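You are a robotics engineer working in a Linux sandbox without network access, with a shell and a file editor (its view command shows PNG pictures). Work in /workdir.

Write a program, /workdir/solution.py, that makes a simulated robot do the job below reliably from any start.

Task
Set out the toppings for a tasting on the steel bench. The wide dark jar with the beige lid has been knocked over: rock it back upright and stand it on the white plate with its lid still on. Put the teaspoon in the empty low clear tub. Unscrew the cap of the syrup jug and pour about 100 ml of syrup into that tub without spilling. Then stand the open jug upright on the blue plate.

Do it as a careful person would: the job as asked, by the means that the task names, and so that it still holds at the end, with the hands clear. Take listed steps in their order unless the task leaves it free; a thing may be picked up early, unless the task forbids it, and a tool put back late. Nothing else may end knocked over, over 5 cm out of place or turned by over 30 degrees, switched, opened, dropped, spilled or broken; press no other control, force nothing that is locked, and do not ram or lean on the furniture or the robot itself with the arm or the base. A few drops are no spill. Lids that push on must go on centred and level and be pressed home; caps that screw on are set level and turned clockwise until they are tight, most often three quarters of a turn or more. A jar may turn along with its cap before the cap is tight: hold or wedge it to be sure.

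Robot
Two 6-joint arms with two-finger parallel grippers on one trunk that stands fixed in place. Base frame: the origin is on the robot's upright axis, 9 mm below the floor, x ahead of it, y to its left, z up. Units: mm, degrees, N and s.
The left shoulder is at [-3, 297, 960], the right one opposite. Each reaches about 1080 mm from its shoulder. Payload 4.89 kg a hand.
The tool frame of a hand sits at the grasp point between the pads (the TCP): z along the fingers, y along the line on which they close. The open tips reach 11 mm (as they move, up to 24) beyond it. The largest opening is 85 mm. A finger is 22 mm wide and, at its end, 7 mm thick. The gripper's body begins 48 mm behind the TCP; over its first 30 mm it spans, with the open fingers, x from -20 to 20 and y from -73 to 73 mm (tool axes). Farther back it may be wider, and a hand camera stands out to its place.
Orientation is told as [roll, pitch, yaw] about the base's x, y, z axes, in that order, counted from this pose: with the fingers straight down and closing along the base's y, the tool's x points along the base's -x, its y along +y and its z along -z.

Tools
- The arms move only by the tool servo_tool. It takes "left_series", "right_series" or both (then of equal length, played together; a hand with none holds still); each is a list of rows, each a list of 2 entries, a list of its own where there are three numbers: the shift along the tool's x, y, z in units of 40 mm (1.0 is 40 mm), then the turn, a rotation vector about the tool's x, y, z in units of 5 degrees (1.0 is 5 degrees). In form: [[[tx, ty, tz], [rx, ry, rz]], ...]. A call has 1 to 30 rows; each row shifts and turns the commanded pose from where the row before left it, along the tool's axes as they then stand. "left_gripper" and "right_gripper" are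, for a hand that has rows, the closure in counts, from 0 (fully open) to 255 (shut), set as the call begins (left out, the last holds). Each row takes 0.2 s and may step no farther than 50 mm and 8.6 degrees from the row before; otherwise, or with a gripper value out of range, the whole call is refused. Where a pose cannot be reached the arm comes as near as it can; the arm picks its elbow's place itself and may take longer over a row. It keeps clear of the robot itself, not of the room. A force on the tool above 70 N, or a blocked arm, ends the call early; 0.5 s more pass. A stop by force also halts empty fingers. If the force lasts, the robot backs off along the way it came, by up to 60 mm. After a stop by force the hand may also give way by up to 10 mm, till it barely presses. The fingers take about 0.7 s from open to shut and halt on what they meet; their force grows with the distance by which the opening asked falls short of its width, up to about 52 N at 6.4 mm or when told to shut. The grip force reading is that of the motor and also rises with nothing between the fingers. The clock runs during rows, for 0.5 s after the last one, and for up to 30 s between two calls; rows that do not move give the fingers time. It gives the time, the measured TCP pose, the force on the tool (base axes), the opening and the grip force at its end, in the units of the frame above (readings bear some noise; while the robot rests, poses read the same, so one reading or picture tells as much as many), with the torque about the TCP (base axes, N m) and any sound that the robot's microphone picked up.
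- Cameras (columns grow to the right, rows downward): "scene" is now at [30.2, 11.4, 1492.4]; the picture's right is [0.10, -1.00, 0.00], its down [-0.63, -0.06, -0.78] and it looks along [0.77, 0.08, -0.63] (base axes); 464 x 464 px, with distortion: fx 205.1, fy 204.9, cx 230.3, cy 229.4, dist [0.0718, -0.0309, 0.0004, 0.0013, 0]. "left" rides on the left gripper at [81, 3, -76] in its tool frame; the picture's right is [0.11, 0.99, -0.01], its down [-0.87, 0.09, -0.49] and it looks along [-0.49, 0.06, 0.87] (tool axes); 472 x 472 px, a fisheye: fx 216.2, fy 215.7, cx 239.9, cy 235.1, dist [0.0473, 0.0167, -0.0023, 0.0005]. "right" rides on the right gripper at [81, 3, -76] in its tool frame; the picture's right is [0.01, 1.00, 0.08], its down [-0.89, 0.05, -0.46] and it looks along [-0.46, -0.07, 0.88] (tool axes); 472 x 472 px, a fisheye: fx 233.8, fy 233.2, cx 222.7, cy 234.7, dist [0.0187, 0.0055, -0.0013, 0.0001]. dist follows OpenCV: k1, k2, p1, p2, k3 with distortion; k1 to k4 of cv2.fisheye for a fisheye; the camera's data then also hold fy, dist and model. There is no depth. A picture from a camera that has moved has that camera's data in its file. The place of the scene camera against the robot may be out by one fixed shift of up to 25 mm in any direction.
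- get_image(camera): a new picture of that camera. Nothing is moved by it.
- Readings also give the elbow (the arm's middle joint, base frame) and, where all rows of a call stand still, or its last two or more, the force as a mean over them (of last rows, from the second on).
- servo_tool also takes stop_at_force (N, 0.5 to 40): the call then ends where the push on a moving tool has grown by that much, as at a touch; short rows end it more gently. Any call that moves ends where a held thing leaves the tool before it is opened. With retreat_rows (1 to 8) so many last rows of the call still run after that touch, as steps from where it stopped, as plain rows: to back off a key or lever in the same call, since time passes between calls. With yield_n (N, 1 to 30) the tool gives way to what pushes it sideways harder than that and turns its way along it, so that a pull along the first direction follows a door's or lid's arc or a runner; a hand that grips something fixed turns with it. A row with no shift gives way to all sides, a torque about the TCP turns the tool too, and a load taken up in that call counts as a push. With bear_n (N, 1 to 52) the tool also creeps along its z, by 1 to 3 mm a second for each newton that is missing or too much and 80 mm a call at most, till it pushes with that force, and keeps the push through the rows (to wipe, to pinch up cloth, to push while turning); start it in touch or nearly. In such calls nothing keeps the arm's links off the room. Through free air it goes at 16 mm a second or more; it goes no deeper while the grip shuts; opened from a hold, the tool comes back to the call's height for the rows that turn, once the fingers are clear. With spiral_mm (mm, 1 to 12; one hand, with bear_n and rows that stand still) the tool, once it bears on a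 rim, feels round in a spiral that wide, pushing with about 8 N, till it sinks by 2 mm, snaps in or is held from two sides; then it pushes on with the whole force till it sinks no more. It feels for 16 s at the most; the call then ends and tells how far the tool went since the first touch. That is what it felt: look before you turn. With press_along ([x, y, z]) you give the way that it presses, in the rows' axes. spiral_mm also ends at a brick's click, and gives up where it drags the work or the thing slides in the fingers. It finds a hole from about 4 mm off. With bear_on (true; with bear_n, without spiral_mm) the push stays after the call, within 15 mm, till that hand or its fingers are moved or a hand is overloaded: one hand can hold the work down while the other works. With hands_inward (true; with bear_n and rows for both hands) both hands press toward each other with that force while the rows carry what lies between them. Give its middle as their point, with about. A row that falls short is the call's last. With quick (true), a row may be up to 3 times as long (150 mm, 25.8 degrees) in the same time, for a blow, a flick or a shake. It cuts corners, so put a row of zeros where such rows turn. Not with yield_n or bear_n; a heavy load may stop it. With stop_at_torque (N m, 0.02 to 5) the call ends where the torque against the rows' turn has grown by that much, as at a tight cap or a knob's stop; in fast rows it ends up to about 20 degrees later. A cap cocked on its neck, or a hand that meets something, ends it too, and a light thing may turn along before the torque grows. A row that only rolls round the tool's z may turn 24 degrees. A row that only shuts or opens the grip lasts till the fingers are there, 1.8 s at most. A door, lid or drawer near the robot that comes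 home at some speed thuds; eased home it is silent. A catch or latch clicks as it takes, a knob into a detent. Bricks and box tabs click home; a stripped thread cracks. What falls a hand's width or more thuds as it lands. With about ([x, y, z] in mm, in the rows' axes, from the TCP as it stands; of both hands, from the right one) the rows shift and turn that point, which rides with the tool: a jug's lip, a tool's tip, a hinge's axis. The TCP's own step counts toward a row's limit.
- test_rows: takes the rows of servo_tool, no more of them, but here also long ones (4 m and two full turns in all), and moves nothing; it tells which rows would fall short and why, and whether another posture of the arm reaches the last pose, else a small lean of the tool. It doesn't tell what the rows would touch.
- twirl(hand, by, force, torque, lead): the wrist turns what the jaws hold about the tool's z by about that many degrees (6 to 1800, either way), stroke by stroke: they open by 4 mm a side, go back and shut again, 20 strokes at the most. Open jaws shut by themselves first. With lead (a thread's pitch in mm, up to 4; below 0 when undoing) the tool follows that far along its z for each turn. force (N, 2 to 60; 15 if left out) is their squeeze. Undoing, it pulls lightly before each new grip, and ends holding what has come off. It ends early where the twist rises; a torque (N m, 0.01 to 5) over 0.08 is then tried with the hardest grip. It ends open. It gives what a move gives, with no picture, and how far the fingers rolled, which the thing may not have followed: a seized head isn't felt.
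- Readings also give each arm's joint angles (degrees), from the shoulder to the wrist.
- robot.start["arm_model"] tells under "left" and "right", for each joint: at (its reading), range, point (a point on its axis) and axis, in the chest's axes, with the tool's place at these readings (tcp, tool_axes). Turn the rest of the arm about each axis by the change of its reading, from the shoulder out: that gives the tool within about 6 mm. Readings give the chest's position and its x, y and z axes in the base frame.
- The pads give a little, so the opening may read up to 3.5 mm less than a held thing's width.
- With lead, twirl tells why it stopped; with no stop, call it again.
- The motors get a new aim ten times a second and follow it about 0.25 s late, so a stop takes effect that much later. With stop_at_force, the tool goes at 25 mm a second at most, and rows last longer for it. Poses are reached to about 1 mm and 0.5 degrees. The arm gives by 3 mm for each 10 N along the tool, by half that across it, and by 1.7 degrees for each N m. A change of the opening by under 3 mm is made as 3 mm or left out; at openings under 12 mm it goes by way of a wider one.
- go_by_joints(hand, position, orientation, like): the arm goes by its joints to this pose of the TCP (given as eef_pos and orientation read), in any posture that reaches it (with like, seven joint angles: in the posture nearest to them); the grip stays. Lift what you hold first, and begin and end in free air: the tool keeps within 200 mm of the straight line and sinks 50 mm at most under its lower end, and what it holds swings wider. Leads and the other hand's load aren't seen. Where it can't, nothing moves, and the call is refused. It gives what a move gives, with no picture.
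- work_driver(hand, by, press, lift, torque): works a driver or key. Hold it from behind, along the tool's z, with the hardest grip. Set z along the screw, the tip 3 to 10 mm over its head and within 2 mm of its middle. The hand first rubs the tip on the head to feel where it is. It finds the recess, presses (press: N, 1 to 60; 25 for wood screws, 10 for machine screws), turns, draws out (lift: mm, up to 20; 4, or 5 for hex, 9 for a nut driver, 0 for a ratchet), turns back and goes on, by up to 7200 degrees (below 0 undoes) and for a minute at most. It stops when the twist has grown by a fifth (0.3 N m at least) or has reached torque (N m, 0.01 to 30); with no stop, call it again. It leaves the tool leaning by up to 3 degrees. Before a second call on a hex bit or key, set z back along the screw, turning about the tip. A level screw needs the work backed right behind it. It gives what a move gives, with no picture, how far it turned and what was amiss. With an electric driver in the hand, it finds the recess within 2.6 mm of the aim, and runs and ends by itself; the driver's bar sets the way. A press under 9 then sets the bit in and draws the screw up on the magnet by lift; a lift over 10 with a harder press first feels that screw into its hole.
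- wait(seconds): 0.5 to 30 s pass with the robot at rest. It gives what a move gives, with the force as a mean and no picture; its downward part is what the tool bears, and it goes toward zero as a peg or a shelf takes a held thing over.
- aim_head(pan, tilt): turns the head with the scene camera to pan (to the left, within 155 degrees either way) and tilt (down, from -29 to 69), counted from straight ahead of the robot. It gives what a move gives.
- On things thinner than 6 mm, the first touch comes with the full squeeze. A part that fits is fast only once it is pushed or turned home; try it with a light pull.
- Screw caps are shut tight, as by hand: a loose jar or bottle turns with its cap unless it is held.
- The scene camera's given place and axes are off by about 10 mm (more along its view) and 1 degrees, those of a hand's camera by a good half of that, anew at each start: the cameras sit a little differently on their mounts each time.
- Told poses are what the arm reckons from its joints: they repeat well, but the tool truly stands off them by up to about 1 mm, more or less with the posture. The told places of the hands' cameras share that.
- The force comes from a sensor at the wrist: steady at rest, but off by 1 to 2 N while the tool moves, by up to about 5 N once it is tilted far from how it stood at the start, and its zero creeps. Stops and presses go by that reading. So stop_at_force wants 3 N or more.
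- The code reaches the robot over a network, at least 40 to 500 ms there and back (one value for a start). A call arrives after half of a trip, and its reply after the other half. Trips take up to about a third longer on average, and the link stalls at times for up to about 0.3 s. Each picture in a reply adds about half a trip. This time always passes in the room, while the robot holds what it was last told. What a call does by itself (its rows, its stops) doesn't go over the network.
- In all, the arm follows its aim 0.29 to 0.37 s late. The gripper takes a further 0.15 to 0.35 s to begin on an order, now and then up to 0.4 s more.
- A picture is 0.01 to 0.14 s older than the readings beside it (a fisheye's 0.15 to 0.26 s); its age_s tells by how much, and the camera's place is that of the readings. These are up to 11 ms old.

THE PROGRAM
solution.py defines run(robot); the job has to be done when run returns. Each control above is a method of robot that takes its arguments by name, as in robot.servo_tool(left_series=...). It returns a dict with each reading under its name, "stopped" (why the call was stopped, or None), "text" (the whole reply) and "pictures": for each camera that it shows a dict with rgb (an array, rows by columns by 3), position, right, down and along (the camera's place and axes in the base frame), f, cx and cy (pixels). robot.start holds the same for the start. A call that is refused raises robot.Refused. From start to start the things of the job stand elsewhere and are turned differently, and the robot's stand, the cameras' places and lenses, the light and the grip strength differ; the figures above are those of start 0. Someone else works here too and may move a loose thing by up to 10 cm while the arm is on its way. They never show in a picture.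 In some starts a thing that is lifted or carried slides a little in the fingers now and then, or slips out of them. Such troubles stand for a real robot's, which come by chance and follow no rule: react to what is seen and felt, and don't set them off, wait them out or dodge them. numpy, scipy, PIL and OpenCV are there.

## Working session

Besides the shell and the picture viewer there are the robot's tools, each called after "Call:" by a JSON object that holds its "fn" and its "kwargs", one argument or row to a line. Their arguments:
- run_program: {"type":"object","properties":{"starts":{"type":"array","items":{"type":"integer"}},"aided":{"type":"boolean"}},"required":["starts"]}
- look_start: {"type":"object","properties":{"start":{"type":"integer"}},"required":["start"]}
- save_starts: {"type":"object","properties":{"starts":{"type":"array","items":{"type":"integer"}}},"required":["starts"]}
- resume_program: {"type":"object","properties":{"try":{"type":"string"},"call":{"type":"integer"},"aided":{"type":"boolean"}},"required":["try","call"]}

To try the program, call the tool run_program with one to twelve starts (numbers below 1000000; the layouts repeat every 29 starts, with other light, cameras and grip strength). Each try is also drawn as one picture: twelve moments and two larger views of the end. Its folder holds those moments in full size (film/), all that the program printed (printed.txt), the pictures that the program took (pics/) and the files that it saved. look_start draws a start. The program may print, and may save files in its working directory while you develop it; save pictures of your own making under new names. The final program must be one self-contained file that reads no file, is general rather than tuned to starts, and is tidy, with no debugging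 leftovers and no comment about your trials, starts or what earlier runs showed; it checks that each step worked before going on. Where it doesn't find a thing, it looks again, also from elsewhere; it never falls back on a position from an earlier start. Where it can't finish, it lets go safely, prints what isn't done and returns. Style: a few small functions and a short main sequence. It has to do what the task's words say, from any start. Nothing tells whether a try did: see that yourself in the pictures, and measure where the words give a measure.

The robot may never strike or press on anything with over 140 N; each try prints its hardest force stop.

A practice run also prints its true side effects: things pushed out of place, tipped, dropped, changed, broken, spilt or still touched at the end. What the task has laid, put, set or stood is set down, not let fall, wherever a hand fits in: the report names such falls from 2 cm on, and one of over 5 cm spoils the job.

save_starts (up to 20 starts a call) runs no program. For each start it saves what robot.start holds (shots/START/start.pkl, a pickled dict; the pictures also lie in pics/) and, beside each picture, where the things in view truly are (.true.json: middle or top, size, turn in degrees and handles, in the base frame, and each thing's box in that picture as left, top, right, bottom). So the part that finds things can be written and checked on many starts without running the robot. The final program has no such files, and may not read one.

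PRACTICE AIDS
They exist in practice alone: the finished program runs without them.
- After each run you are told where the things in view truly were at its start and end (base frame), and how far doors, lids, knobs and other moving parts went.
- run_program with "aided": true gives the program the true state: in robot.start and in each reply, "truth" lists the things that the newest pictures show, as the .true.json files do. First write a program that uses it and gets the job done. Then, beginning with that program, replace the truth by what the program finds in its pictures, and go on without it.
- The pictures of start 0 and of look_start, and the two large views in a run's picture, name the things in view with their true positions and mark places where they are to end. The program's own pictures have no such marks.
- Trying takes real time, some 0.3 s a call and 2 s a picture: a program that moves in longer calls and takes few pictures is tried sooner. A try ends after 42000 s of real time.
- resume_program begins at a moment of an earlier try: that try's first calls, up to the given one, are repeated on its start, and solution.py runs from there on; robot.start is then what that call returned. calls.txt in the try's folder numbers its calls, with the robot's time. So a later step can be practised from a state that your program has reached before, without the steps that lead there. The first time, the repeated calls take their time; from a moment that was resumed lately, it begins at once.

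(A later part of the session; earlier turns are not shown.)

Call:
{"fn": "run_program", "kwargs": {
  "starts": [0,9,13,21],
  "aided": true
}}

```text
start 0: the program ran to its end; ended at 566 s after 278 calls; force stops 0; side effects: none; picture: runs/035_start0/film.png
truly, at the start (base frame, mm): hazelnut spread jar middle [774.0, 168.0, 904.0], turned 95.0 degrees; side plate middle [765.0, 332.0, 869.0], turned -107.0 degrees; maple syrup jug middle [760.0, -9.0, 961.0], turned -146.0 degrees; portion tub middle [716.0, -272.0, 889.0], turned 53.0 degrees; side plate middle [1022.0, 15.0, 869.0], turned -164.0 degrees; teaspoon middle [948.0, -385.0, 866.0], turned 100.0 degrees
truly, at the end (base frame, mm): hazelnut spread jar middle [769.0, 331.0, 942.0], turned 35.0 degrees; side plate middle [765.0, 332.0, 869.0], turned -107.0 degrees; maple syrup jug middle [1023.0, 13.0, 967.0], turned 122.0 degrees; portion tub middle [716.0, -272.0, 889.0], turned 53.0 degrees; side plate middle [1022.0, 14.0, 869.0], turned -164.0 degrees; teaspoon middle [725.0, -295.0, 905.0], turned 98.0 degrees
truly, parts that move: sample drawer slides from 0 (shut) to 360 (open) mm: 0 at the start, 0 to 0 on the way, 0 at the end; shop scale tare button slides from 0 (shut) to 2 (open) mm: -0 at the start, -0 to -0 on the way, -0 at the end; sealer time dial turns from 0 (shut) to 180 (open) degrees: 0 at the start, 0 to 0 on the way, 0 at the end; sealer arm turns from 0 (shut) to 20 (open) degrees: -0 at the start, -0 to -0 on the way, -0 at the end; ticket drawer slides from 0 (shut) to 360 (open) mm: 0 at the start, 0 to 0 on the way, 0 at the end
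[276 t556 p56] The tasting is set out.

start 9: the program ran to its end; ended at 508 s after 271 calls; force stops 0; side effects: none; picture: runs/035_start9/film.png
truly, at the start (base frame, mm): hazelnut spread jar middle [796.0, 101.0, 887.0], turned 82.0 degrees; side plate middle [796.0, 406.0, 851.0], turned -158.0 degrees; maple syrup jug middle [663.0, -80.0, 944.0], turned -59.0 degrees; portion tub middle [655.0, -258.0, 871.0], turned 39.0 degrees; side plate middle [965.0, -184.0, 851.0], turned -120.0 degrees; teaspoon middle [752.0, -466.0, 848.0], turned 164.0 degrees; jug cap middle [661.0, -77.0, 1040.0], turned 26.0 degrees
truly, at the end (base frame, mm): hazelnut spread jar middle [797.0, 406.0, 925.0], turned 32.0 degrees; side plate middle [795.0, 406.0, 851.0], turned -158.0 degrees; maple syrup jug middle [965.0, -181.0, 950.0], turned 110.0 degrees; portion tub middle [655.0, -257.0, 871.0], turned 39.0 degrees; side plate middle [964.0, -184.0, 851.0], turned -120.0 degrees; teaspoon middle [674.0, -263.0, 887.0], turned 164.0 degrees
truly, parts that move: sample drawer slides from 0 (shut) to 360 (open) mm: 0 at the start, 0 to 0 on the way, 0 at the end; ticket drawer slides from 0 (shut) to 360 (open) mm: 0 at the start, 0 to 0 on the way, 0 at the end; sealer time dial turns from 0 (shut) to 180 (open) degrees: 0 at the start, 0 to 0 on the way, 0 at the end; shop scale tare button slides from 0 (shut) to 2 (open) mm: -0 at the start, -0 to -0 on the way, -0 at the end; sealer arm turns from 0 (shut) to 20 (open) degrees: -0 at the start, -0 to -0 on the way, -0 at the end
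[270 t501 p55] The tasting is set out.

start 13: the program crashed; ended at 1093 s after 522 calls; force stops 1, the hardest at 73 N; side effects: maple is still touched; maple does not stay where it was left; picture: runs/035_start13/film.png
truly, at the start (base frame, mm): hazelnut spread jar middle [846.0, -165.0, 900.0], turned 43.0 degrees; side plate middle [949.0, 112.0, 865.0], turned 26.0 degrees; maple syrup jug middle [678.0, -343.0, 957.0], turned 106.0 degrees; portion tub middle [493.0, -482.0, 885.0], turned 159.0 degrees; side plate middle [843.0, -485.0, 865.0], turned 154.0 degrees; teaspoon middle [797.0, -686.0, 862.0], turned -42.0 degrees; jug cap middle [679.0, -347.0, 1053.0], turned 106.0 degrees
truly, at the end (base frame, mm): hazelnut spread jar middle [947.0, 116.0, 938.0], turned -9.0 degrees; side plate middle [948.0, 111.0, 865.0], turned 26.0 degrees; maple syrup jug middle [677.0, -311.0, 984.0], turned 63.0 degrees; portion tub middle [493.0, -482.0, 885.0], turned 159.0 degrees; side plate middle [843.0, -485.0, 865.0], turned 154.0 degrees; teaspoon middle [478.0, -468.0, 900.0], turned -43.0 degrees; jug cap middle [633.0, -324.0, 865.0], turned 60.0 degrees; sample drawer middle [750.0, -255.0, 731.0], slid to 0.0 (shut 0.0, open 360.0); label roll middle [1060.0, -391.0, 890.0], turned 40.0 degrees
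truly, parts that move: sealer arm turns from 0 (shut) to 20 (open) degrees: -0 at the start, -0 to -0 on the way, -0 at the end; sealer time dial turns from 0 (shut) to 180 (open) degrees: 0 at the start, 0 to 0 on the way, 0 at the end; sample drawer slides from 0 (shut) to 360 (open) mm: 0 at the start, 0 to 0 on the way, 0 at the end; shop scale tare button slides from 0 (shut) to 2 (open) mm: -0 at the start, -0 to -0 on the way, -0 at the end; ticket drawer slides from 0 (shut) to 360 (open) mm: 0 at the start, 0 to 0 on the way, 0 at the end
File "solution.py", line 1149, in pour
    arm.move(*back[progress(arm, back)::-1], step=10, swing=3)
    ~~~~~~~~^^^^^^^^^^^^^^^^^^^^^^^^^^^^^^^^^^^^^^^^^^^^^^^^^^
  File "solution.py", line 164, in move
    why = self.follow(poses, **options)
  File "solution.py", line 156, in follow
    self.send(rows[first:first + 30], **options)
    ~~~~~~~~~^^^^^^^^^^^^^^^^^^^^^^^^^^^^^^^^^^^
  File "solution.py", line 142, in send
    self.reply = self.robot.servo_tool(**{f"{self.name}_series": rows}, **options)
                 ~~~~~~~~~~~~~~~~~~~~~^^^^^^^^^^^^^^^^^^^^^^^^^^^^^^^^^^^^^^^^^^^^
  File "solution.py", line 1230, in g
    assert s.n < 520, 'dev limit'
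           ^^^^^^^^^
AssertionError: dev limit

During handling of the above exception, another exception occurred:

Traceback (most recent call last):
  File "solution.py", line 1290, in run
    try: _run(REC)
         ~~~~^^^^^
  File "solution.py", line 1205, in run
    persist(STEPS[undone[0]], bench)
    ~~~~~~~^^^^^^^^^^^^^^^^^^^^^^^^^
  File "solution.py", line 1248, in g
    try: r = f(*a, **k)
             ~^^^^^^^^^
  File "solution.py", line 1190, in persist
    if step(bench):
       ~~~~^^^^^^^
  File "solution.py", line 1166, in pour_syrup
    pour(bench, *plan_pour(bench, rest, "tub with spoon", "open jug"))
    ~~~~^^^^^^^^^^^^^^^^^^^^^^^^^^^^^^^^^^^^^^^^^^^^^^^^^^^^^^^^^^^^^^
  File "solution.py", line 1138, in pour
    with handling(bench, arm, HANDLE):
         ~~~~~~~~^^^^^^^^^^^^^^^^^^^^
  File "solution.py", line 816, in handling
    arm.grip(hold.opening)
    ~~~~~~~~^^^^^^^^^^^^^^
  File "solution.py", line 184, in grip
    self.send([STILL], **{f"{self.name}_gripper": int(round(255 - 3 * opening))})
    ~~~~~~~~~^^^^^^^^^^^^^^^^^^^^^^^^^^^^^^^^^^^^^^^^^^^^^^^^^^^^^^^^^^^^^^^^^^^^
  File "solution.py", line 142, in send
    self.reply = self.robot.servo_tool(**{f"{self.name}_series": rows}, **options)
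                 ~~~~~~~~~~~~~~~~~~~~~^^^^^^^^^^^^^^^^^^^^^^^^^^^^^^^^^^^^^^^^^^^^
  File "solution.py", line 1230, in g
    assert s.n < 520, 'dev limit'
           ^^^^^^^^^
AssertionError: dev limit

start 21: the program ran to its end; ended at 740 s after 333 calls; force stops 0; side effects: none; picture: runs/035_start21/film.png
truly, at the start (base frame, mm): hazelnut spread jar middle [758.0, 125.0, 890.0], turned -80.0 degrees; side plate middle [791.0, 351.0, 854.0], turned -163.0 degrees; maple syrup jug middle [715.0, -246.0, 947.0], turned -148.0 degrees; portion tub middle [777.0, -395.0, 874.0], turned -111.0 degrees; side plate middle [848.0, 1.0, 854.0], turned -80.0 degrees; teaspoon middle [1061.0, -160.0, 851.0], turned 169.0 degrees; jug cap middle [718.0, -244.0, 1042.0], turned -148.0 degrees
truly, at the end (base frame, mm): hazelnut spread jar middle [793.0, 350.0, 928.0], turned -90.0 degrees; side plate middle [791.0, 351.0, 854.0], turned -163.0 degrees; maple syrup jug middle [843.0, -2.0, 953.0], turned 129.0 degrees; portion tub middle [777.0, -395.0, 874.0], turned -111.0 degrees; side plate middle [848.0, 1.0, 854.0], turned -80.0 degrees; teaspoon middle [797.0, -400.0, 890.0], turned 171.0 degrees
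truly, parts that move: sealer time dial turns from 0 (shut) to 180 (open) degrees: 0 at the start, 0 to 0 on the way, 0 at the end; sample drawer slides from 0 (shut) to 360 (open) mm: 0 at the start, 0 to 0 on the way, 0 at the end; shop scale tare button slides from 0 (shut) to 2 (open) mm: -0 at the start, -0 to -0 on the way, -0 at the end; sealer arm turns from 0 (shut) to 20 (open) degrees: -0 at the start, -0 to -0 on the way, -0 at the end; ticket drawer slides from 0 (shut) to 360 (open) mm: 0 at the start, 0 to 0 on the way, 0 at the end
[124 t274 p23] Looking again, as the jug was in the way.
[332 t733 p61] The tasting is set out.
```

```bash
cd /workdir && ls && ls runs | tail -20 && wc -l src/*.py && cat src/f_steps.py src/z_main.py
```

```text
__pycache__
build.sh
calls.py
det.py
dev
ds.py
ed.py
lab.py
last.sh
mont.py
pics
pics.py
plan_draw.py
plan_test.py
resume.py
runs
shots
show.py
solution.py
src
start0
t2.py
t_kin.py
tmp
truth.py
031_start60
031_start61
031_start62
031_start63
031_start64
031_start71
032_start0
032_start2
033_start0
033_start13
033_start2
033_start9
034_start0
034_start13
034_start21
034_start9
035_start0
035_start13
035_start21
035_start9
  190 src/a_core.py
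   79 src/b_view.py
  212 src/c_find.py
  207 src/d_bench.py
  204 src/e_carry.py
  281 src/f_steps.py
   38 src/z_main.py
 1211 total


# ---------------------------------------------------------------- the jar and the spoon
# A step looks at how things stand, returns True if its part is done, and otherwise makes one move toward that.

def on_plate(bench, name, plate):
    """Whether a thing stands on the middle of a plate; if not, carry it there."""
    (at, yaw), centre = bench.things[name], bench.things[plate][0]
    if apart(at, centre) < 30:
        return True
    bring(bench, name, [upright(bench.floor(centre), yaw + turned) for turned in fanned(15)], onto=plate)
    return False


def rocking(at, yaw, pitches, roll):
    """Tool poses that raise the lid end of the lying jar while the edge of its base stays on the bench."""
    poses, stages = [], [0, 90 - pitches[2] + pitches[1], 90]    # in the second stage the hand turns with the jar
    for angle in range(0, 91, 5):
        lid = turn(Y, angle) @ [-150, 0, 46]
        edge = [147 - min(92, lid[0] + 150), 0, -min(3, angle / 10)]
        poses.append(within(upright(at, yaw), (edge + lid, pitched(0, np.interp(angle, stages, pitches), roll))))
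    return poses


def plan_rocking(bench, posts):
    at, yaw = bench.things["lying jar"]
    for pitches in ((60, 25, 90), (60, 25, 75), (85, 40, 90), (50, 20, 60), (45, 20, 45), (95, 70, 115), (100, 100, 120)):
        for arm, roll in itertools.product(bench.arms_for(at), (0, 180)):
            way = rocking(at, yaw, pitches, roll)
            if bench.allows(arm, [shifted(way[0], HOVER), *way, shifted(way[-1], HOVER)], OPEN, posts):
                return arm, way
    return None


def rock_upright(bench):
    arm, way = planned(bench, lambda posts: plan_rocking(bench, posts), "lying jar")
    hold = HOLDS["lying jar"]
    with handling(bench, arm, hold):
        shift = approach(bench, arm, "lying jar", way[0], hold)
        pinch(arm, hold)
        arm.move(*[shifted(pose, shift) for pose in way], step=10)
        at, yaw = bench.things.pop("lying jar")
        bench.things["jar"] = at + 101 * heading(yaw), yaw


def stand_jar(bench):
    bench.locate("white plate")
    if bench.locate("jar", "lying jar") == "lying jar":
        rock_upright(bench)
        return False
    return on_plate(bench, "jar", "white plate")


def leaning_in(at, yaw):
    """The frame of a spoon that is about to rest in a tub, bowl down and handle over the rim."""
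    return within(upright(at, yaw), (np.array([11, 0, 14]), turn(Y, 42)))


def put_spoon(bench):
    if bench.locate("tub", "tub with spoon") == "tub with spoon":
        bench.forget("spoon")
        return True
    bench.locate("spoon")
    tub_at, yaw = bench.things["tub"][0], bench.things["spoon"][1]
    rest, _ = plan_station(bench, "jug", "tub", "spoon")
    yaws = [yaw + turned for turned in fanned(15) if abs(wrap(yaw + turned - bearing(tub_at - rest))) > 85]
    bring(bench, "spoon", [leaning_in(tub_at, angle) for angle in yaws], onto="tub")
    return False


# ---------------------------------------------------------------- the syrup
# The full jug is too heavy to be tipped in the fingers alone. So they pinch its handle like a hinge, and the front
# edge of its base, the heel, rests on the unscrewed cap; that also lifts the neck over the rim of the tub.

HANGING = 22        # the jug's tilt when it hangs by its handle
STEEPEST = 88
REST_TO_TUB = 212
PORTION = 100       # ml
ML_PER_DEGREE = 25


def tilted(at, yaw, tilt):
    """The frame of a jug that stood there and has been tipped over its heel, away from its handle."""
    heel, axes = np.array([-45, 0, 4]), turn(Y, -tilt)
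    return within(upright(at, yaw), (heel - axes @ heel, axes))


def by_handle(frame, pitch):
    """The tool pose that pinches the bend of the handle, with the camera looking over the jug."""
    return holding(frame[0] + frame[1] @ [43, 0, 178], pitched(bearing(frame[1][:, 1]) + 90, pitch, 180), 11)


def pouring(rest, tub_at, tilt, steepest):
    """The tool pose with the heel on the cap; the jug is drawn back as needed to keep its shoulder off the rim."""
    way = unit(tub_at - rest)
    frame = tilted(tub_at - 255 * way + np.interp(tilt, [40, 60], [16, 20]) * UP, bearing(-way), tilt)
    lip = frame[0] + frame[1] @ [-16, 0, 205]
    return by_handle(shifted(frame, min(0, (tub_at - lip) @ way - 26) * way), min(45 + tilt, steepest))


def lifting(at, yaw, turning=True):
    """Tool poses that tip the jug up by its handle till it hangs, with or without the hand turning along."""
    way = [by_handle(tilted(at, yaw, tilt), 45 + turning * tilt) for tilt in np.linspace(0, HANGING, 5)]
    return [*way, shifted(way[-1], 30 * UP)]


def plan_pour(bench, rest, tub_name, *but, spare=0):
    """The arm and its steepest pitch for a pour with the cap at `rest`, or None."""
    tub_at, spoon_yaw = bench.things[tub_name]
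    way, but = unit(tub_at - rest), (tub_name, "cap", *but)
    strip = rest + along(-25, 120, 6) * way
    if (abs(apart(rest, tub_at) - REST_TO_TUB) > 7 or bench.room(rest, *but) < 45 + 2 * spare
            or gap(np.insert(strip, 3, 55 + 2 * spare, axis=1), bench.posts(*but)) < 0
            or (tub_name == "tub with spoon" and abs(wrap(bearing(way) - spoon_yaw)) < 55 + spare)):
        return None
    for steepest, arm in itertools.product((100, 88, 75), bench.arms_for(tub_at)):
        poses = [pouring(rest, tub_at, tilt, steepest) for tilt in np.linspace(HANGING, STEEPEST, 7)]
        if bench.allows(arm, [shifted(poses[0], HOVER / 2), *poses], 10, bench.posts(*but), spare):
            return arm, steepest
    return None


def is_stand(bench, arm, at, yaw, rest, *but, spare=0):
    """Whether the jug, standing so, can be unscrewed and then be taken by its handle."""
    posts = bench.posts("cap", *but)
    way = lifting(at, yaw)
    swept = np.insert(at - along(0, 45, 2) * heading(yaw) + along(0, 85, 2) * UP, 3, 58 + 2 * spare, axis=1)
    return (110 + spare < apart(at, rest) < 270 - 2 * spare and bench.room(at, "cap", *but) > 60 + 2 * spare
            and gap(swept, posts) > 0
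            and bench.allows(arm, [shifted(way[0], HOVER), *way], 35, posts, spare)
            and bench.allows(arm, [(at + 217 * UP + HOVER, pitched(bearing(at - arm.base), 90))], 60, posts, spare))


def plan_station(bench, jug, tub_name, *but):
    """A place for the cap, and the frames that the jug may be moved to for the pour; None if it can stay."""
    tub_at, (jug_at, jug_yaw) = bench.things[tub_name][0], bench.things[jug]
    rests = [(tub_at - REST_TO_TUB * heading(angle), 5) for angle in fanned(6)]
    rests += [(bench.things["cap"][0], 0)] if "cap" in bench.things else []
    plans = [(rest, spare, plan) for rest, spare in rests if (plan := plan_pour(bench, rest, tub_name, jug, *but, spare=spare))]

    def cost(entry):
        rest, spare, (_, steepest) = entry
        return 100 * spare - 3 * steepest - min(110, bench.room(rest, jug, "cap", *but))

    for rest, _, (arm, _) in sorted(plans, key=cost):
        behind = bearing(rest - tub_at)
        if abs(wrap(jug_yaw - behind)) < 115 and is_stand(bench, arm, jug_at, jug_yaw, rest, jug, *but):
            return rest, None
        spots = sorted([jug_at, *bench.free_spots(rest, 70, jug, "cap", *but)], key=lambda at: 3 * apart(at, rest) + apart(at, jug_at))
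        stands = (upright(at, behind + turned) for at in spots for turned in fanned(25, 100)
                  if is_stand(bench, arm, at, behind + turned, rest, jug, *but, spare=8))
        if stands := list(itertools.islice(stands, 30)):
            return rest, stands
    raise Lost("there is no room to pour beside the tub")


def loosen(arm, place, azimuth):
    """Break the cap loose while pressing the jug onto the bench, harder if it turns along."""
    for press in (10, 15, 20):
        arm.move((place - press * UP, pitched(azimuth, 90)), (place - press * UP, pitched(azimuth + 30, 90)), step=4, swing=3)
        twist = abs(arm.read("wrist_torque")[2])
        print("DEV loosen", press, twist, arm.read("force"), arm.read("grasp_force"))
        azimuth += 30
        arm.move((place, pitched(azimuth, 90)), step=4)
        if twist < 0.15:
            break
    return azimuth


def plan_unscrew(bench, rest):
    """An arm that can work on the cap from above, and its pose for setting the cap down."""
    at, _ = bench.things["jug"]
    spots = [rest, *bench.free_spots(rest, 75)]
    for spot, arm, turned in itertools.product(spots, bench.arms_for(at), fanned(30, 150)):
        on_jug = at + 217 * UP + HOVER, pitched(bearing(at - arm.base), 90)
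        on_bench = spot + 29 * UP, pitched(bearing(spot - arm.base) + turned, 90)
        if bench.allows(arm, [on_jug, shifted(on_bench, 220 * UP), on_bench], HOLDS["jug"].opening, bench.posts()):
            return arm, on_bench
    raise Blocked("no arm has a way to set the cap down")


def unscrew(bench, rest):
    arm, on_bench = plan_unscrew(bench, rest)
    hold, place = HOLDS["jug"], bench.things["jug"][0] + 217 * UP
    middle = bearing(place - arm.base)
    with handling(bench, arm, hold):
        place = place + approach(bench, arm, "jug", (place, pitched(middle - 45, 90)), hold)
        seize(arm, hold)
        azimuth = loosen(arm, place, middle - 45)
        for stroke in range(4):
            arm.grip(hold.opening)
            arm.move(*[(place, pitched(angle, 90)) for angle in np.linspace(azimuth, middle - 105, 4)], swing=8.5)
            empty, azimuth = arm.push(), middle + 105
            seize(arm, hold)
            arm.move(*[(place + turned / 105 * UP, pitched(middle - 105 + turned, 90)) for turned in (70, 140, 210)], swing=8.5)
            place = arm.aim[0]
            if stroke > 0:
                arm.move(shifted(arm.aim, 8 * UP), step=4)
                load = empty - arm.push()
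                print("DEV lift", stroke, load, arm.read("opening"))
                if load < 3:
                    break
                arm.move(shifted(arm.aim, -8 * UP), step=4)
        else:
            raise Trouble("the cap doesn't come off")
        bench.things["open jug"] = bench.things.pop("jug")
        bench.things["cap"] = bench.floor(on_bench[0]), 0
        arm.move(shifted(arm.aim, 30 * UP), (arm.aim[0] + 30 * UP, pitched(middle, 90)), shifted(on_bench, 220 * UP), shifted(on_bench, 25 * UP), step=25)
        set_down(arm, on_bench)


def open_syrup(bench):
    bench.locate("tub with spoon")
    if bench.locate("jug", "open jug") == "open jug":
        return True
    rest, stands = plan_station(bench, "jug", "tub with spoon")
    if stands:
        bring(bench, "jug", lowest_first(bench, "jug", stands))
    else:
        unscrew(bench, rest)
    return False


def meter(bench, tilting):
    """Pour in short dips, looking into the tub after each, till it holds the portion."""
    tub_at = bench.things["tub with spoon"][0]
    tilt, seconds, amount = 70, 1, syrup_in(bench.view, tub_at)
    for _ in range(30):
        dip = [tilt - 4, *[tilt] * int(1 + 5 * seconds), tilt - 4, tilt - 8]
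        bench.active.move(*map(tilting, dip), step=8, swing=3)
        before, amount = amount, syrup_in(bench.picture(), tub_at)
        flow = (amount - before) / (seconds + 0.3)
        print("DEV pour", round(tilt, 1), round(seconds, 1), round(amount), round(flow, 1), bench.active.read("force"), bench.active.read("wrist_torque"), bench.active.read("opening"))
        if amount > PORTION - 6:
            return
        tilt += (amount - before) / ML_PER_DEGREE + np.interp(flow, [0, 3, 6, 12], [1.7, 0.7, 0, -1])
        tilt = min(tilt, STEEPEST)
        seconds = np.clip((PORTION - amount) / max(flow, 7) - 0.3, 0.4, 4 if flow > 1 or tilt == STEEPEST else 1)


def pour(bench, arm, steepest):
    def tilting(tilt):
        return pouring(bench.things["cap"][0], bench.things["tub with spoon"][0], tilt, steepest)

    at, yaw = bench.things["open jug"]
    with handling(bench, arm, HANDLE):
        at = at + approach(bench, arm, "open jug", lifting(at, yaw)[0], HANDLE)
        pinch(arm, HANDLE)
        on_cap = [shifted(tilting(HANGING), 14 * UP), *map(tilting, range(HANGING, 65, 6))]
        try:
            arm.move(*lifting(at, yaw), *on_cap, step=10, swing=3)
            check_target(bench, "tub with spoon")
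            meter(bench, tilting)
        finally:
            back = [*lifting(at, yaw, turning=False), *on_cap]
            if holds(arm, HANDLE):
                arm.move(*back[progress(arm, back)::-1], step=10, swing=3)


def pour_syrup(bench):
    bench.locate("tub with spoon")
    amount = syrup_in(bench.view, bench.things["tub with spoon"][0])
    print("DEV amount", amount)
    if amount > 0.85 * PORTION:
        return True
    bench.locate("cap")
    bench.locate("open jug")
    rest, stands = plan_station(bench, "open jug", "tub with spoon")
    if stands:
        bring(bench, "open jug", lowest_first(bench, "open jug", stands))
    elif apart(rest, bench.things["cap"][0]) > 0:
        bring(bench, "cap", [upright(rest, turned) for turned in fanned(30)])
    else:
        pour(bench, *plan_pour(bench, rest, "tub with spoon", "open jug"))
    return False


def stand_jug(bench):
    bench.locate("blue plate")
    bench.locate("open jug")
    return on_plate(bench, "open jug", "blue plate")


# ---------------------------------------------------------------- the job

STEPS = {
    "standing the jar on the white plate": stand_jar,
    "putting the spoon in the tub": put_spoon,
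    "unscrewing the cap": open_syrup,
    "pouring the syrup": pour_syrup,
    "standing the jug on the blue plate": stand_jug,
}


def persist(step, bench, moves=12):
    for _ in range(moves):
        try:
            if step(bench):
                return
        except Lost:
            raise
        except Trouble as trouble:
            print(f"Looking again, as {trouble}.")
            bench.sides.rotate()
    raise Lost("it failed too often")


def run(robot):
    bench, undone = Bench(robot), list(STEPS)
    try:
        bench.take_stock()
        while undone:
            persist(STEPS[undone[0]], bench)
            undone.pop(0)
        print("The tasting is set out.")
    except (Trouble, robot.Refused) as trouble:
        print(f"Stopping, as {trouble}. Not done: {'; '.join(undone)}.")
    if bench.active:
        bench.park(bench.active)
```

```bash
cd /workdir && cat src/a_core.py src/e_carry.py
```

```text
"""Set out the tasting: jar onto the white plate, spoon into the tub, 100 ml of syrup, jug onto the blue plate.

Lengths are mm, angles degrees, places in the base frame. A pose is a pair (TCP, 3x3 tool axes).
"""
import itertools
from collections import deque
from contextlib import contextmanager
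from dataclasses import dataclass
from typing import Callable

import cv2
import numpy as np
from scipy.spatial.transform import Rotation

X, Y, UP = np.eye(3)
DOWN = np.diag([-1.0, 1.0, -1.0])
STILL = [[0, 0, 0], [0, 0, 0]]
JOINT_RANGE = np.array([[-120, 120], [-60, 100], [7, 158], [-60, 265], [15, 145], [-172, 172]])
HAND_BALLS = [[0, 0, -95, 42], [0, 0, -160, 45], [0, 0, -242, 65], [75, 0, -95, 32]]
WRIST_AT_ZERO = np.array([[-1.0, 0, 0], [0, 0, -1], [0, -1, 0]])
OPEN = 85                   # the widest opening of the fingers
SHUT_TIPS = 24              # how far the shut fingers reach beyond the TCP
PARKED = [350, 550, 1250]   # where the left hand waits; the right one opposite
OVERHEAD = 260              # a hand this high over the bench clears all that stands on it
USUAL_BENCH_HEIGHT = 850    # only to aim the first pictures; the true height is felt
PLATE_FLOOR = 6


class Trouble(Exception):
    """A step did not work out."""


class Blocked(Trouble):
    """No arm has a way to do it, as things stand."""


class Lost(Trouble):
    """Trying again won't help."""


# ---------------------------------------------------------------- geometry

def turn(axis, angle):
    return cv2.Rodrigues(np.asarray(axis, float) * np.radians(angle))[0]


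def heading(angle):
    a = np.radians(angle)
    return np.stack([np.cos(a), np.sin(a), 0 * a], -1)


def bearing(vector):
    return np.degrees(np.arctan2(vector[1], vector[0]))


def wrap(angle):
    return (angle + 180) % 360 - 180


def fanned(step, limit=180):
    """Angles either way from 0, the smallest first."""
    return sorted(range(-limit, min(limit, 179) + 1, step), key=abs)


def apart(a, b):
    """Distance in plan view."""
    return np.linalg.norm(np.asarray(a)[..., :2] - np.asarray(b)[..., :2], axis=-1)


def pitched(azimuth, pitch, roll=0):
    """Tool axes with the fingers `pitch` below level. Unrolled, they close level and the camera trails."""
    return turn(UP, azimuth) @ turn(Y, pitch - 90) @ DOWN @ turn(UP, roll)


def holding(point, axes, ahead):
    """The pose that has `point` so far ahead of the TCP."""
    return point - ahead * axes[:, 2], axes


def shifted(pose, shift):
    return pose[0] + shift, pose[1]


def upright(at, yaw):
    return at, turn(UP, yaw)


def within(frame, pose):
    """A pose given in a thing's own frame, put in the base frame."""
    return frame[0] + frame[1] @ pose[0], frame[1] @ pose[1]


# ---------------------------------------------------------------- arms

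class Arm:
    def __init__(self, robot, name):
        self.robot, self.name, self.reply = robot, name, robot.start
        self.mirror = np.diag([1.0, 1 if name == "left" else -1, 1])
        self.base = self.mirror @ [60, 420, 960]
        self.aim = self.pose()
        self.lens = self.aim[1].T @ (robot.start["pictures"][name]["position"] - self.aim[0])
        self.lens_error = np.zeros(3)

    def read(self, what):
        return np.array(self.reply[f"{self.name}_{what}"])

    def pose(self):
        return self.read("eef_pos"), Rotation.from_euler("xyz", self.read("orientation"), True).as_matrix() @ DOWN

    def forward(self, q):
        swing, hand = turn(UP, -q[0]), turn(Y, q[1] + q[2] - q[3])
        wrist = 425 * turn(Y, q[1]) @ UP + 392 * turn(Y, q[1] + q[2]) @ UP + 100 * hand @ X - 134 * Y
        axes = swing @ hand @ turn(X, q[4]) @ turn(Y, q[5]) @ WRIST_AT_ZERO
        return self.base + self.mirror @ (swing @ wrist + 242 * axes[:, 2]), self.mirror @ axes @ self.mirror

    def joints(self, pose, slack=0):
        """Joint angles for a pose, elbow up and wrist unflipped, or None if it is out of reach."""
        axes = self.mirror @ pose[1] @ self.mirror
        wrist = self.mirror @ (pose[0] - self.base) - 242 * axes[:, 2]
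        out = np.sqrt(max(wrist[:2] @ wrist[:2] - 134 ** 2, 0))
        swing = bearing(wrist) + bearing([out, 134])
        m = turn(UP, -swing) @ axes @ WRIST_AT_ZERO.T
        hand = bearing([m[2, 1], m[0, 1]])
        out, up = np.array([out, wrist[2]]) - 100 * heading(-hand)[:2]
        elbow = np.degrees(np.arccos(np.clip((out ** 2 + up ** 2 - 425 ** 2 - 392 ** 2) / (2 * 425 * 392), -1, 1)))
        shoulder = bearing([up, out]) - bearing(425 * X + 392 * heading(elbow))
        q = np.array([-swing, shoulder, elbow, wrap(shoulder + elbow - hand - 104) + 104,
                      np.degrees(np.arccos(np.clip(m[1, 1], -1, 1))), bearing([-m[1, 2], m[1, 0]])])
        return q if np.all((q >= JOINT_RANGE[:, 0] - slack) & (q <= JOINT_RANGE[:, 1] + slack)) else None

    def balls(self, q, opening):
        """Spheres (x, y, z, radius) that enclose the hand, the wrist and the forearm."""
        place, axes = self.forward(q)
        finger = np.array([[0, opening / 2 + 6, 10, 13], [0, opening / 2 + 12, -20, 17], [0, 50, -60, 25]])
        hand = np.vstack([finger, finger * [1, -1, 1, 1], HAND_BALLS])
        hand[:, :3] = place + hand[:, :3] @ axes.T
        elbow, forearm = 425 * turn(Y, q[1]) @ UP, 392 * turn(Y, q[1] + q[2]) @ UP
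        arm = elbow + [0.5 * forearm, 0.75 * forearm, forearm, forearm - 134 * Y]
        return np.vstack([hand, np.c_[self.base + arm @ (self.mirror @ turn(UP, -q[0])).T, [50, 50, 65, 65]]])

    def send(self, rows, **options):
        self.reply = self.robot.servo_tool(**{f"{self.name}_series": rows}, **options)

    def follow(self, poses, step=40, swing=7, **options):
        """Go straight from pose to pose. Returns why the robot stopped early, or None."""
        rows, (place, axes) = [], self.aim
        for goal, goal_axes in poses:
            spin = Rotation.from_matrix(axes.T @ goal_axes).as_rotvec(degrees=True)
            count = int(max(np.linalg.norm(goal - place) / step, np.linalg.norm(spin) / swing)) + 1
            for _ in range(count):
                rows.append([(axes.T @ (goal - place) / count / 40).tolist(), (spin / count / 5).tolist()])
                axes = axes @ turn(spin, 1 / count)
            place = goal
        self.aim = poses[-1]
        for first in range(0, len(rows), 30):
            self.send(rows[first:first + 30], **options)
            why = self.reply["stopped"] or next((key for key in self.reply if "out of reach" in key), None)
            if why:
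                self.aim = self.pose()
                return why
        return None

    def move(self, *poses, **options):
        why = self.follow(poses, **options)
        if why:
            raise Trouble(f"the {self.name} arm {why}")

    def lifted(self, q, height):
        """The joint angles with the shoulder raised till all of the hand and wrist is that high."""
        while (self.balls(q, OPEN) @ [0, 0, 1, -1]).min() < height and q[1] > JOINT_RANGE[1, 0]:
            q = q - [0, 1, 0, 1, 0, 0]
        return q

    def travel(self, pose, height):
        """Swing the arm to a pose by its joints, passing at that height at least."""
        start, end = self.joints(self.aim, slack=90), self.joints(pose)
        if end is None:
            raise Trouble(f"a place is out of the {self.name} arm's reach")
        stops = [start, self.lifted(start, height), self.lifted(end, height), end]
        self.move(*[self.forward(q) for a, b in zip(stops, stops[1:])
                    for q in np.linspace(a, b, int(np.ceil(abs(b - a).max() / 12)) + 1)[1:]], pose, step=48, swing=8)

    def grip(self, opening):
        self.send([STILL], **{f"{self.name}_gripper": int(round(255 - 3 * opening))})

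    def push(self):
        """The upward force on the tool at rest."""
        self.send([STILL] * 2)
        self.reply = self.robot.wait(seconds=1)
        return self.read("mean force")[2]


# ---------------------------------------------------------------- picking up and setting down

@dataclass
class Hold:
    """How a thing is gripped."""
    opening: float      # of the fingers as they come and go
    width: float        # of the thing between them
    grasps: list        # tool poses in the thing's own frame, the best first
    shows: bool = True  # whether the hand's camera can make the thing out from just above such a grasp


def all_round(height, ahead, pitches, azimuths=fanned(15)):
    return [holding(height * UP, pitched(azimuth, pitch, roll), ahead)
            for pitch in pitches for roll in ((0,) if pitch == 90 else (0, 180)) for azimuth in azimuths]


def spoon_grasps():
    """Across the stem, with the lowest corner of the fingertips just off the bench."""
    slants = sorted(grid((90, 75, 60, 100, 45, 115, 130, 140), fanned(11, 22), (0, 180)), key=lambda s: abs(s[0] - 85) + 3 * abs(s[1]))
    turned = [turn(X, lean) @ pitched(0, pitch, roll) for pitch, lean, roll in slants]
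    return [holding(-56 * X + (1.5 + abs(axes[2]) @ [11, 12, 11]) * UP, axes, SHUT_TIPS - 11) for axes in turned]


OFF_HANDLE = [turned + side for turned in fanned(15, 30) for side in (0, 180)]
HOLDS = {
    "lying jar": Hold(OPEN, 81, []),
    "jar": Hold(OPEN, 81, all_round(146, 0, (90, 70, 50))),
    "spoon": Hold(26, 7, spoon_grasps()),
    "jug": Hold(60, 41, all_round(206, 11, (90, 65, 45, 30))),
    "open jug": Hold(55, 32, all_round(194, 10, (90, 65, 45, 30, 22), OFF_HANDLE), shows=False),
    "cap": Hold(60, 41, all_round(18, 11, (90, 65, 45))),
}
HANDLE = Hold(35, 10, [])
HOVER = 70 * UP


def slid(start, end, count):
    """Evenly spaced frames from one to another."""
    spin = Rotation.from_matrix(end[1] @ start[1].T).as_rotvec(degrees=True)
    return [(start[0] + part * (end[0] - start[0]), turn(spin, part) @ start[1]) for part in np.linspace(0, 1, count)]


def route(bench, name, start, end):
    """Frames that take a thing from just above one place to just above another, round what lies between or low over it."""
    posts, size = bench.posts(name), max(abs(ahead) + radius for ahead, _, radius in KINDS[name].posts)
    turning = (start[0] + end[0]) / 2 + grid(fanned(40, 160), fanned(40, 160), [0])
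    turning = turning[[index == 0 or bench.room(at, name) > 40 for index, at in enumerate(turning)]]
    paths = np.concatenate([np.linspace(start[0], turning, 13)[:-1], np.linspace(turning, end[0], 13)])
    beside = apart(paths[:, :, None], posts) - posts[:, 3]
    crossed = (beside < beside[[0, -1]].min(0).clip(size - 12, size + 12) - 2).any(0)
    heights = np.where(crossed, posts[:, 2], 0).max(1, initial=max(start[0][2], end[0][2])) + 14
    best = np.argmin(apart(start[0], turning) + apart(turning, end[0]) + 8 * heights)
    return [(np.array([*at[:2], heights[best]]), axes) for at, (_, axes) in zip(paths[::4, best], slid(start, end, 7))]


def lowest_first(bench, name, goals):
    return sorted(goals, key=lambda goal: route(bench, name, upright(*bench.things[name]), goal)[0][0][2] > bench.level + 40)


def plan_carry(bench, name, here, goals, posts):
    """An arm, a grasp and the thing's frames on its way to the first goal that can be served; None if there is none."""
    hold = HOLDS[name]
    usable = [(arm, grasp) for grasp in hold.grasps for arm in bench.arms_for(here[0])
              if bench.allows(arm, [within(here, grasp)], hold.opening, posts)]
    for goal in goals:
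        for arm, grasp in usable:
            tipped_over = goal[1][2, 2] < 0.99 and within(goal, grasp)[1][2, 2] > -0.6
            if not tipped_over and bench.allows(arm, [within(goal, grasp)], hold.opening, posts):
                frames = [here, *route(bench, name, here, goal), goal]
                way = [within(frame, grasp) for frame in (shifted(here, HOVER), *frames, shifted(goal, HOVER))]
                if bench.allows(arm, way, hold.opening, posts):
                    return arm, grasp, frames
    return None


def last_look(bench, name):
    """The small shift of a thing from where it was thought to be, as the hand's camera sees it from just above."""
    (at, yaw), axes = bench.things[name], bench.active.aim[1]
    score, seen, _ = fit(bench.picture(), KINDS[name], [*at[:2], yaw], at[2])
    print("DEV hover", name, round(score, 2), seen - at)
    across = unit(axes[:, 1] * [1, 1, 0])
    shift = across * ((seen - at) @ across)
    shift += (seen - at - shift) * axes[2, 2] ** 4    # the flatter the view, the less it tells of distance
    if score < 0.5 * KINDS[name].sure or np.linalg.norm(shift) > 10:
        raise Trouble(f"the {name} has moved")
    return shift


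def approach(bench, arm, name, pose, hold):
    """Lower the fingers round a thing. Returns by how much the pose had to be shifted."""
    bench.go(arm, shifted(pose, HOVER))
    shift = last_look(bench, name) if hold.shows else np.zeros(3)
    arm.grip(hold.opening)
    arm.move(shifted(pose, shift + HOVER / 2))
    arm.move(shifted(pose, shift), step=5, stop_at_force=15)
    return shift


def seize(arm, hold, opening=0):
    arm.grip(opening)
    if not holds(arm, hold):
        raise Trouble("the fingers missed")


def pinch(arm, hold):
    """Grip no harder than need be, so that the thing can swivel between the pads."""
    for short in np.arange(2, 9, 2 / 3):
        seize(arm, hold, hold.width - short)
        if arm.read("grasp_force") > 15:
            return
        arm.grip(hold.opening)
    raise Trouble("the fingers find no hold")


def set_down(arm, pose):
    arm.move(shifted(pose, 12 * UP), step=5, stop_at_force=15)
    arm.follow([shifted(pose, -UP)], step=2.5, stop_at_force=15)


@contextmanager
def handling(bench, arm, hold):
    """However the work ends, the hand lets go and rises clear."""
    try:
        yield
    finally:
        arm.grip(hold.opening)
        arm.follow([shifted(arm.aim, HOVER)], step=12)
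        arm.grip(OPEN)


def check_target(bench, name):
    """Look past what the hand holds at the thing that it is heading for."""
    at, yaw = bench.things[name]
    places = at + grid(range(-120, 121, 6), range(-120, 121, 6), [0])
    score, seen, _ = max(search(bench.picture(), KINDS[name], places, 3), key=lambda entry: entry[0])
    print("DEV target", name, round(score, 2), seen - at)
    if score > 0.4:
        bench.things[name] = seen, yaw
        if apart(seen, at) > 14:
            raise Trouble(f"the {name} has moved")


def holds(arm, hold):
    return hold.width - 4.5 < arm.read("opening") < hold.width + 3


def progress(arm, way):
    return np.argmin([np.linalg.norm(pose[0] - arm.aim[0]) for pose in way])


def planned(bench, planner, name, *but):
    """The plan that a planner finds among the other things. If only the jug is in its way, that is stood aside first."""
    if plan := planner(bench.posts(name, *but)):
        return plan
    others = bench.posts(name, "jug", *but)
    if not planner(others):
        raise Blocked(f"no arm has a way to move the {name}")
    at, yaw = bench.things[bench.locate("jug")]
    spots = (spot for spot in bench.free_spots(at, 80, "jug") if planner(np.vstack([others, [*spot + 210 * UP, 90]])))
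    goals = [upright(spot, yaw + turned) for spot in itertools.islice(spots, 12) for turned in fanned(30, 30)]
    carry(bench, "jug", lowest_first(bench, "jug", goals))
    raise Trouble("the jug was in the way")


def carry(bench, name, goals, onto=None):
    """Pick a thing up and set it down at one of the goals; if what it is to stand on has gone, put it back."""
    here = upright(*bench.things[name])
    arm, grasp, frames = planned(bench, lambda posts: plan_carry(bench, name, here, goals, posts), name, onto)
    hold, (first, *over, last) = HOLDS[name], [within(frame, grasp) for frame in frames]
    with handling(bench, arm, hold):
        shift = approach(bench, arm, name, first, hold)
        first, over[0] = shifted(first, shift), shifted(over[0], shift)
        seize(arm, hold)
        try:
            arm.move(over[0], step=7)
            arm.move(*over[1:], step=20)
            if onto:
                check_target(bench, onto)
            set_down(arm, last)
            bench.things[name] = frames[-1][0], bearing(frames[-1][1][:, 0])
        except Trouble:
            if holds(arm, hold):
                arm.move(*over[progress(arm, over)::-1], step=20)
                set_down(arm, first)
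            else:
                bench.things[name] = bench.floor(frames[progress(arm, over) + 1][0]), bench.things[name][1]
            raise


def bring(bench, name, goals, onto=None):
    """Carry a thing to one of the goals or, if no arm can do that in one go, to a spot from which one can."""
    try:
        return carry(bench, name, goals, onto)
    except Blocked:
        at, yaw = bench.things[name]
    middle = np.mean([ahead for ahead, _, _ in KINDS[name].posts])
    for spot, turned in itertools.product(bench.free_spots((at + goals[0][0]) / 2, 85, name)[:80:2], fanned(45, 90)):
        stop = upright(spot - middle * heading(yaw + turned), yaw + turned)
        if (plan_carry(bench, name, upright(at, yaw), [stop], bench.posts(name, "jug"))
                and plan_carry(bench, name, stop, goals, bench.posts(name, onto, "jug") + [0, 0, 5, 5])):
            return carry(bench, name, [stop])
    raise Blocked(f"no arm has a way to move the {name}")
```

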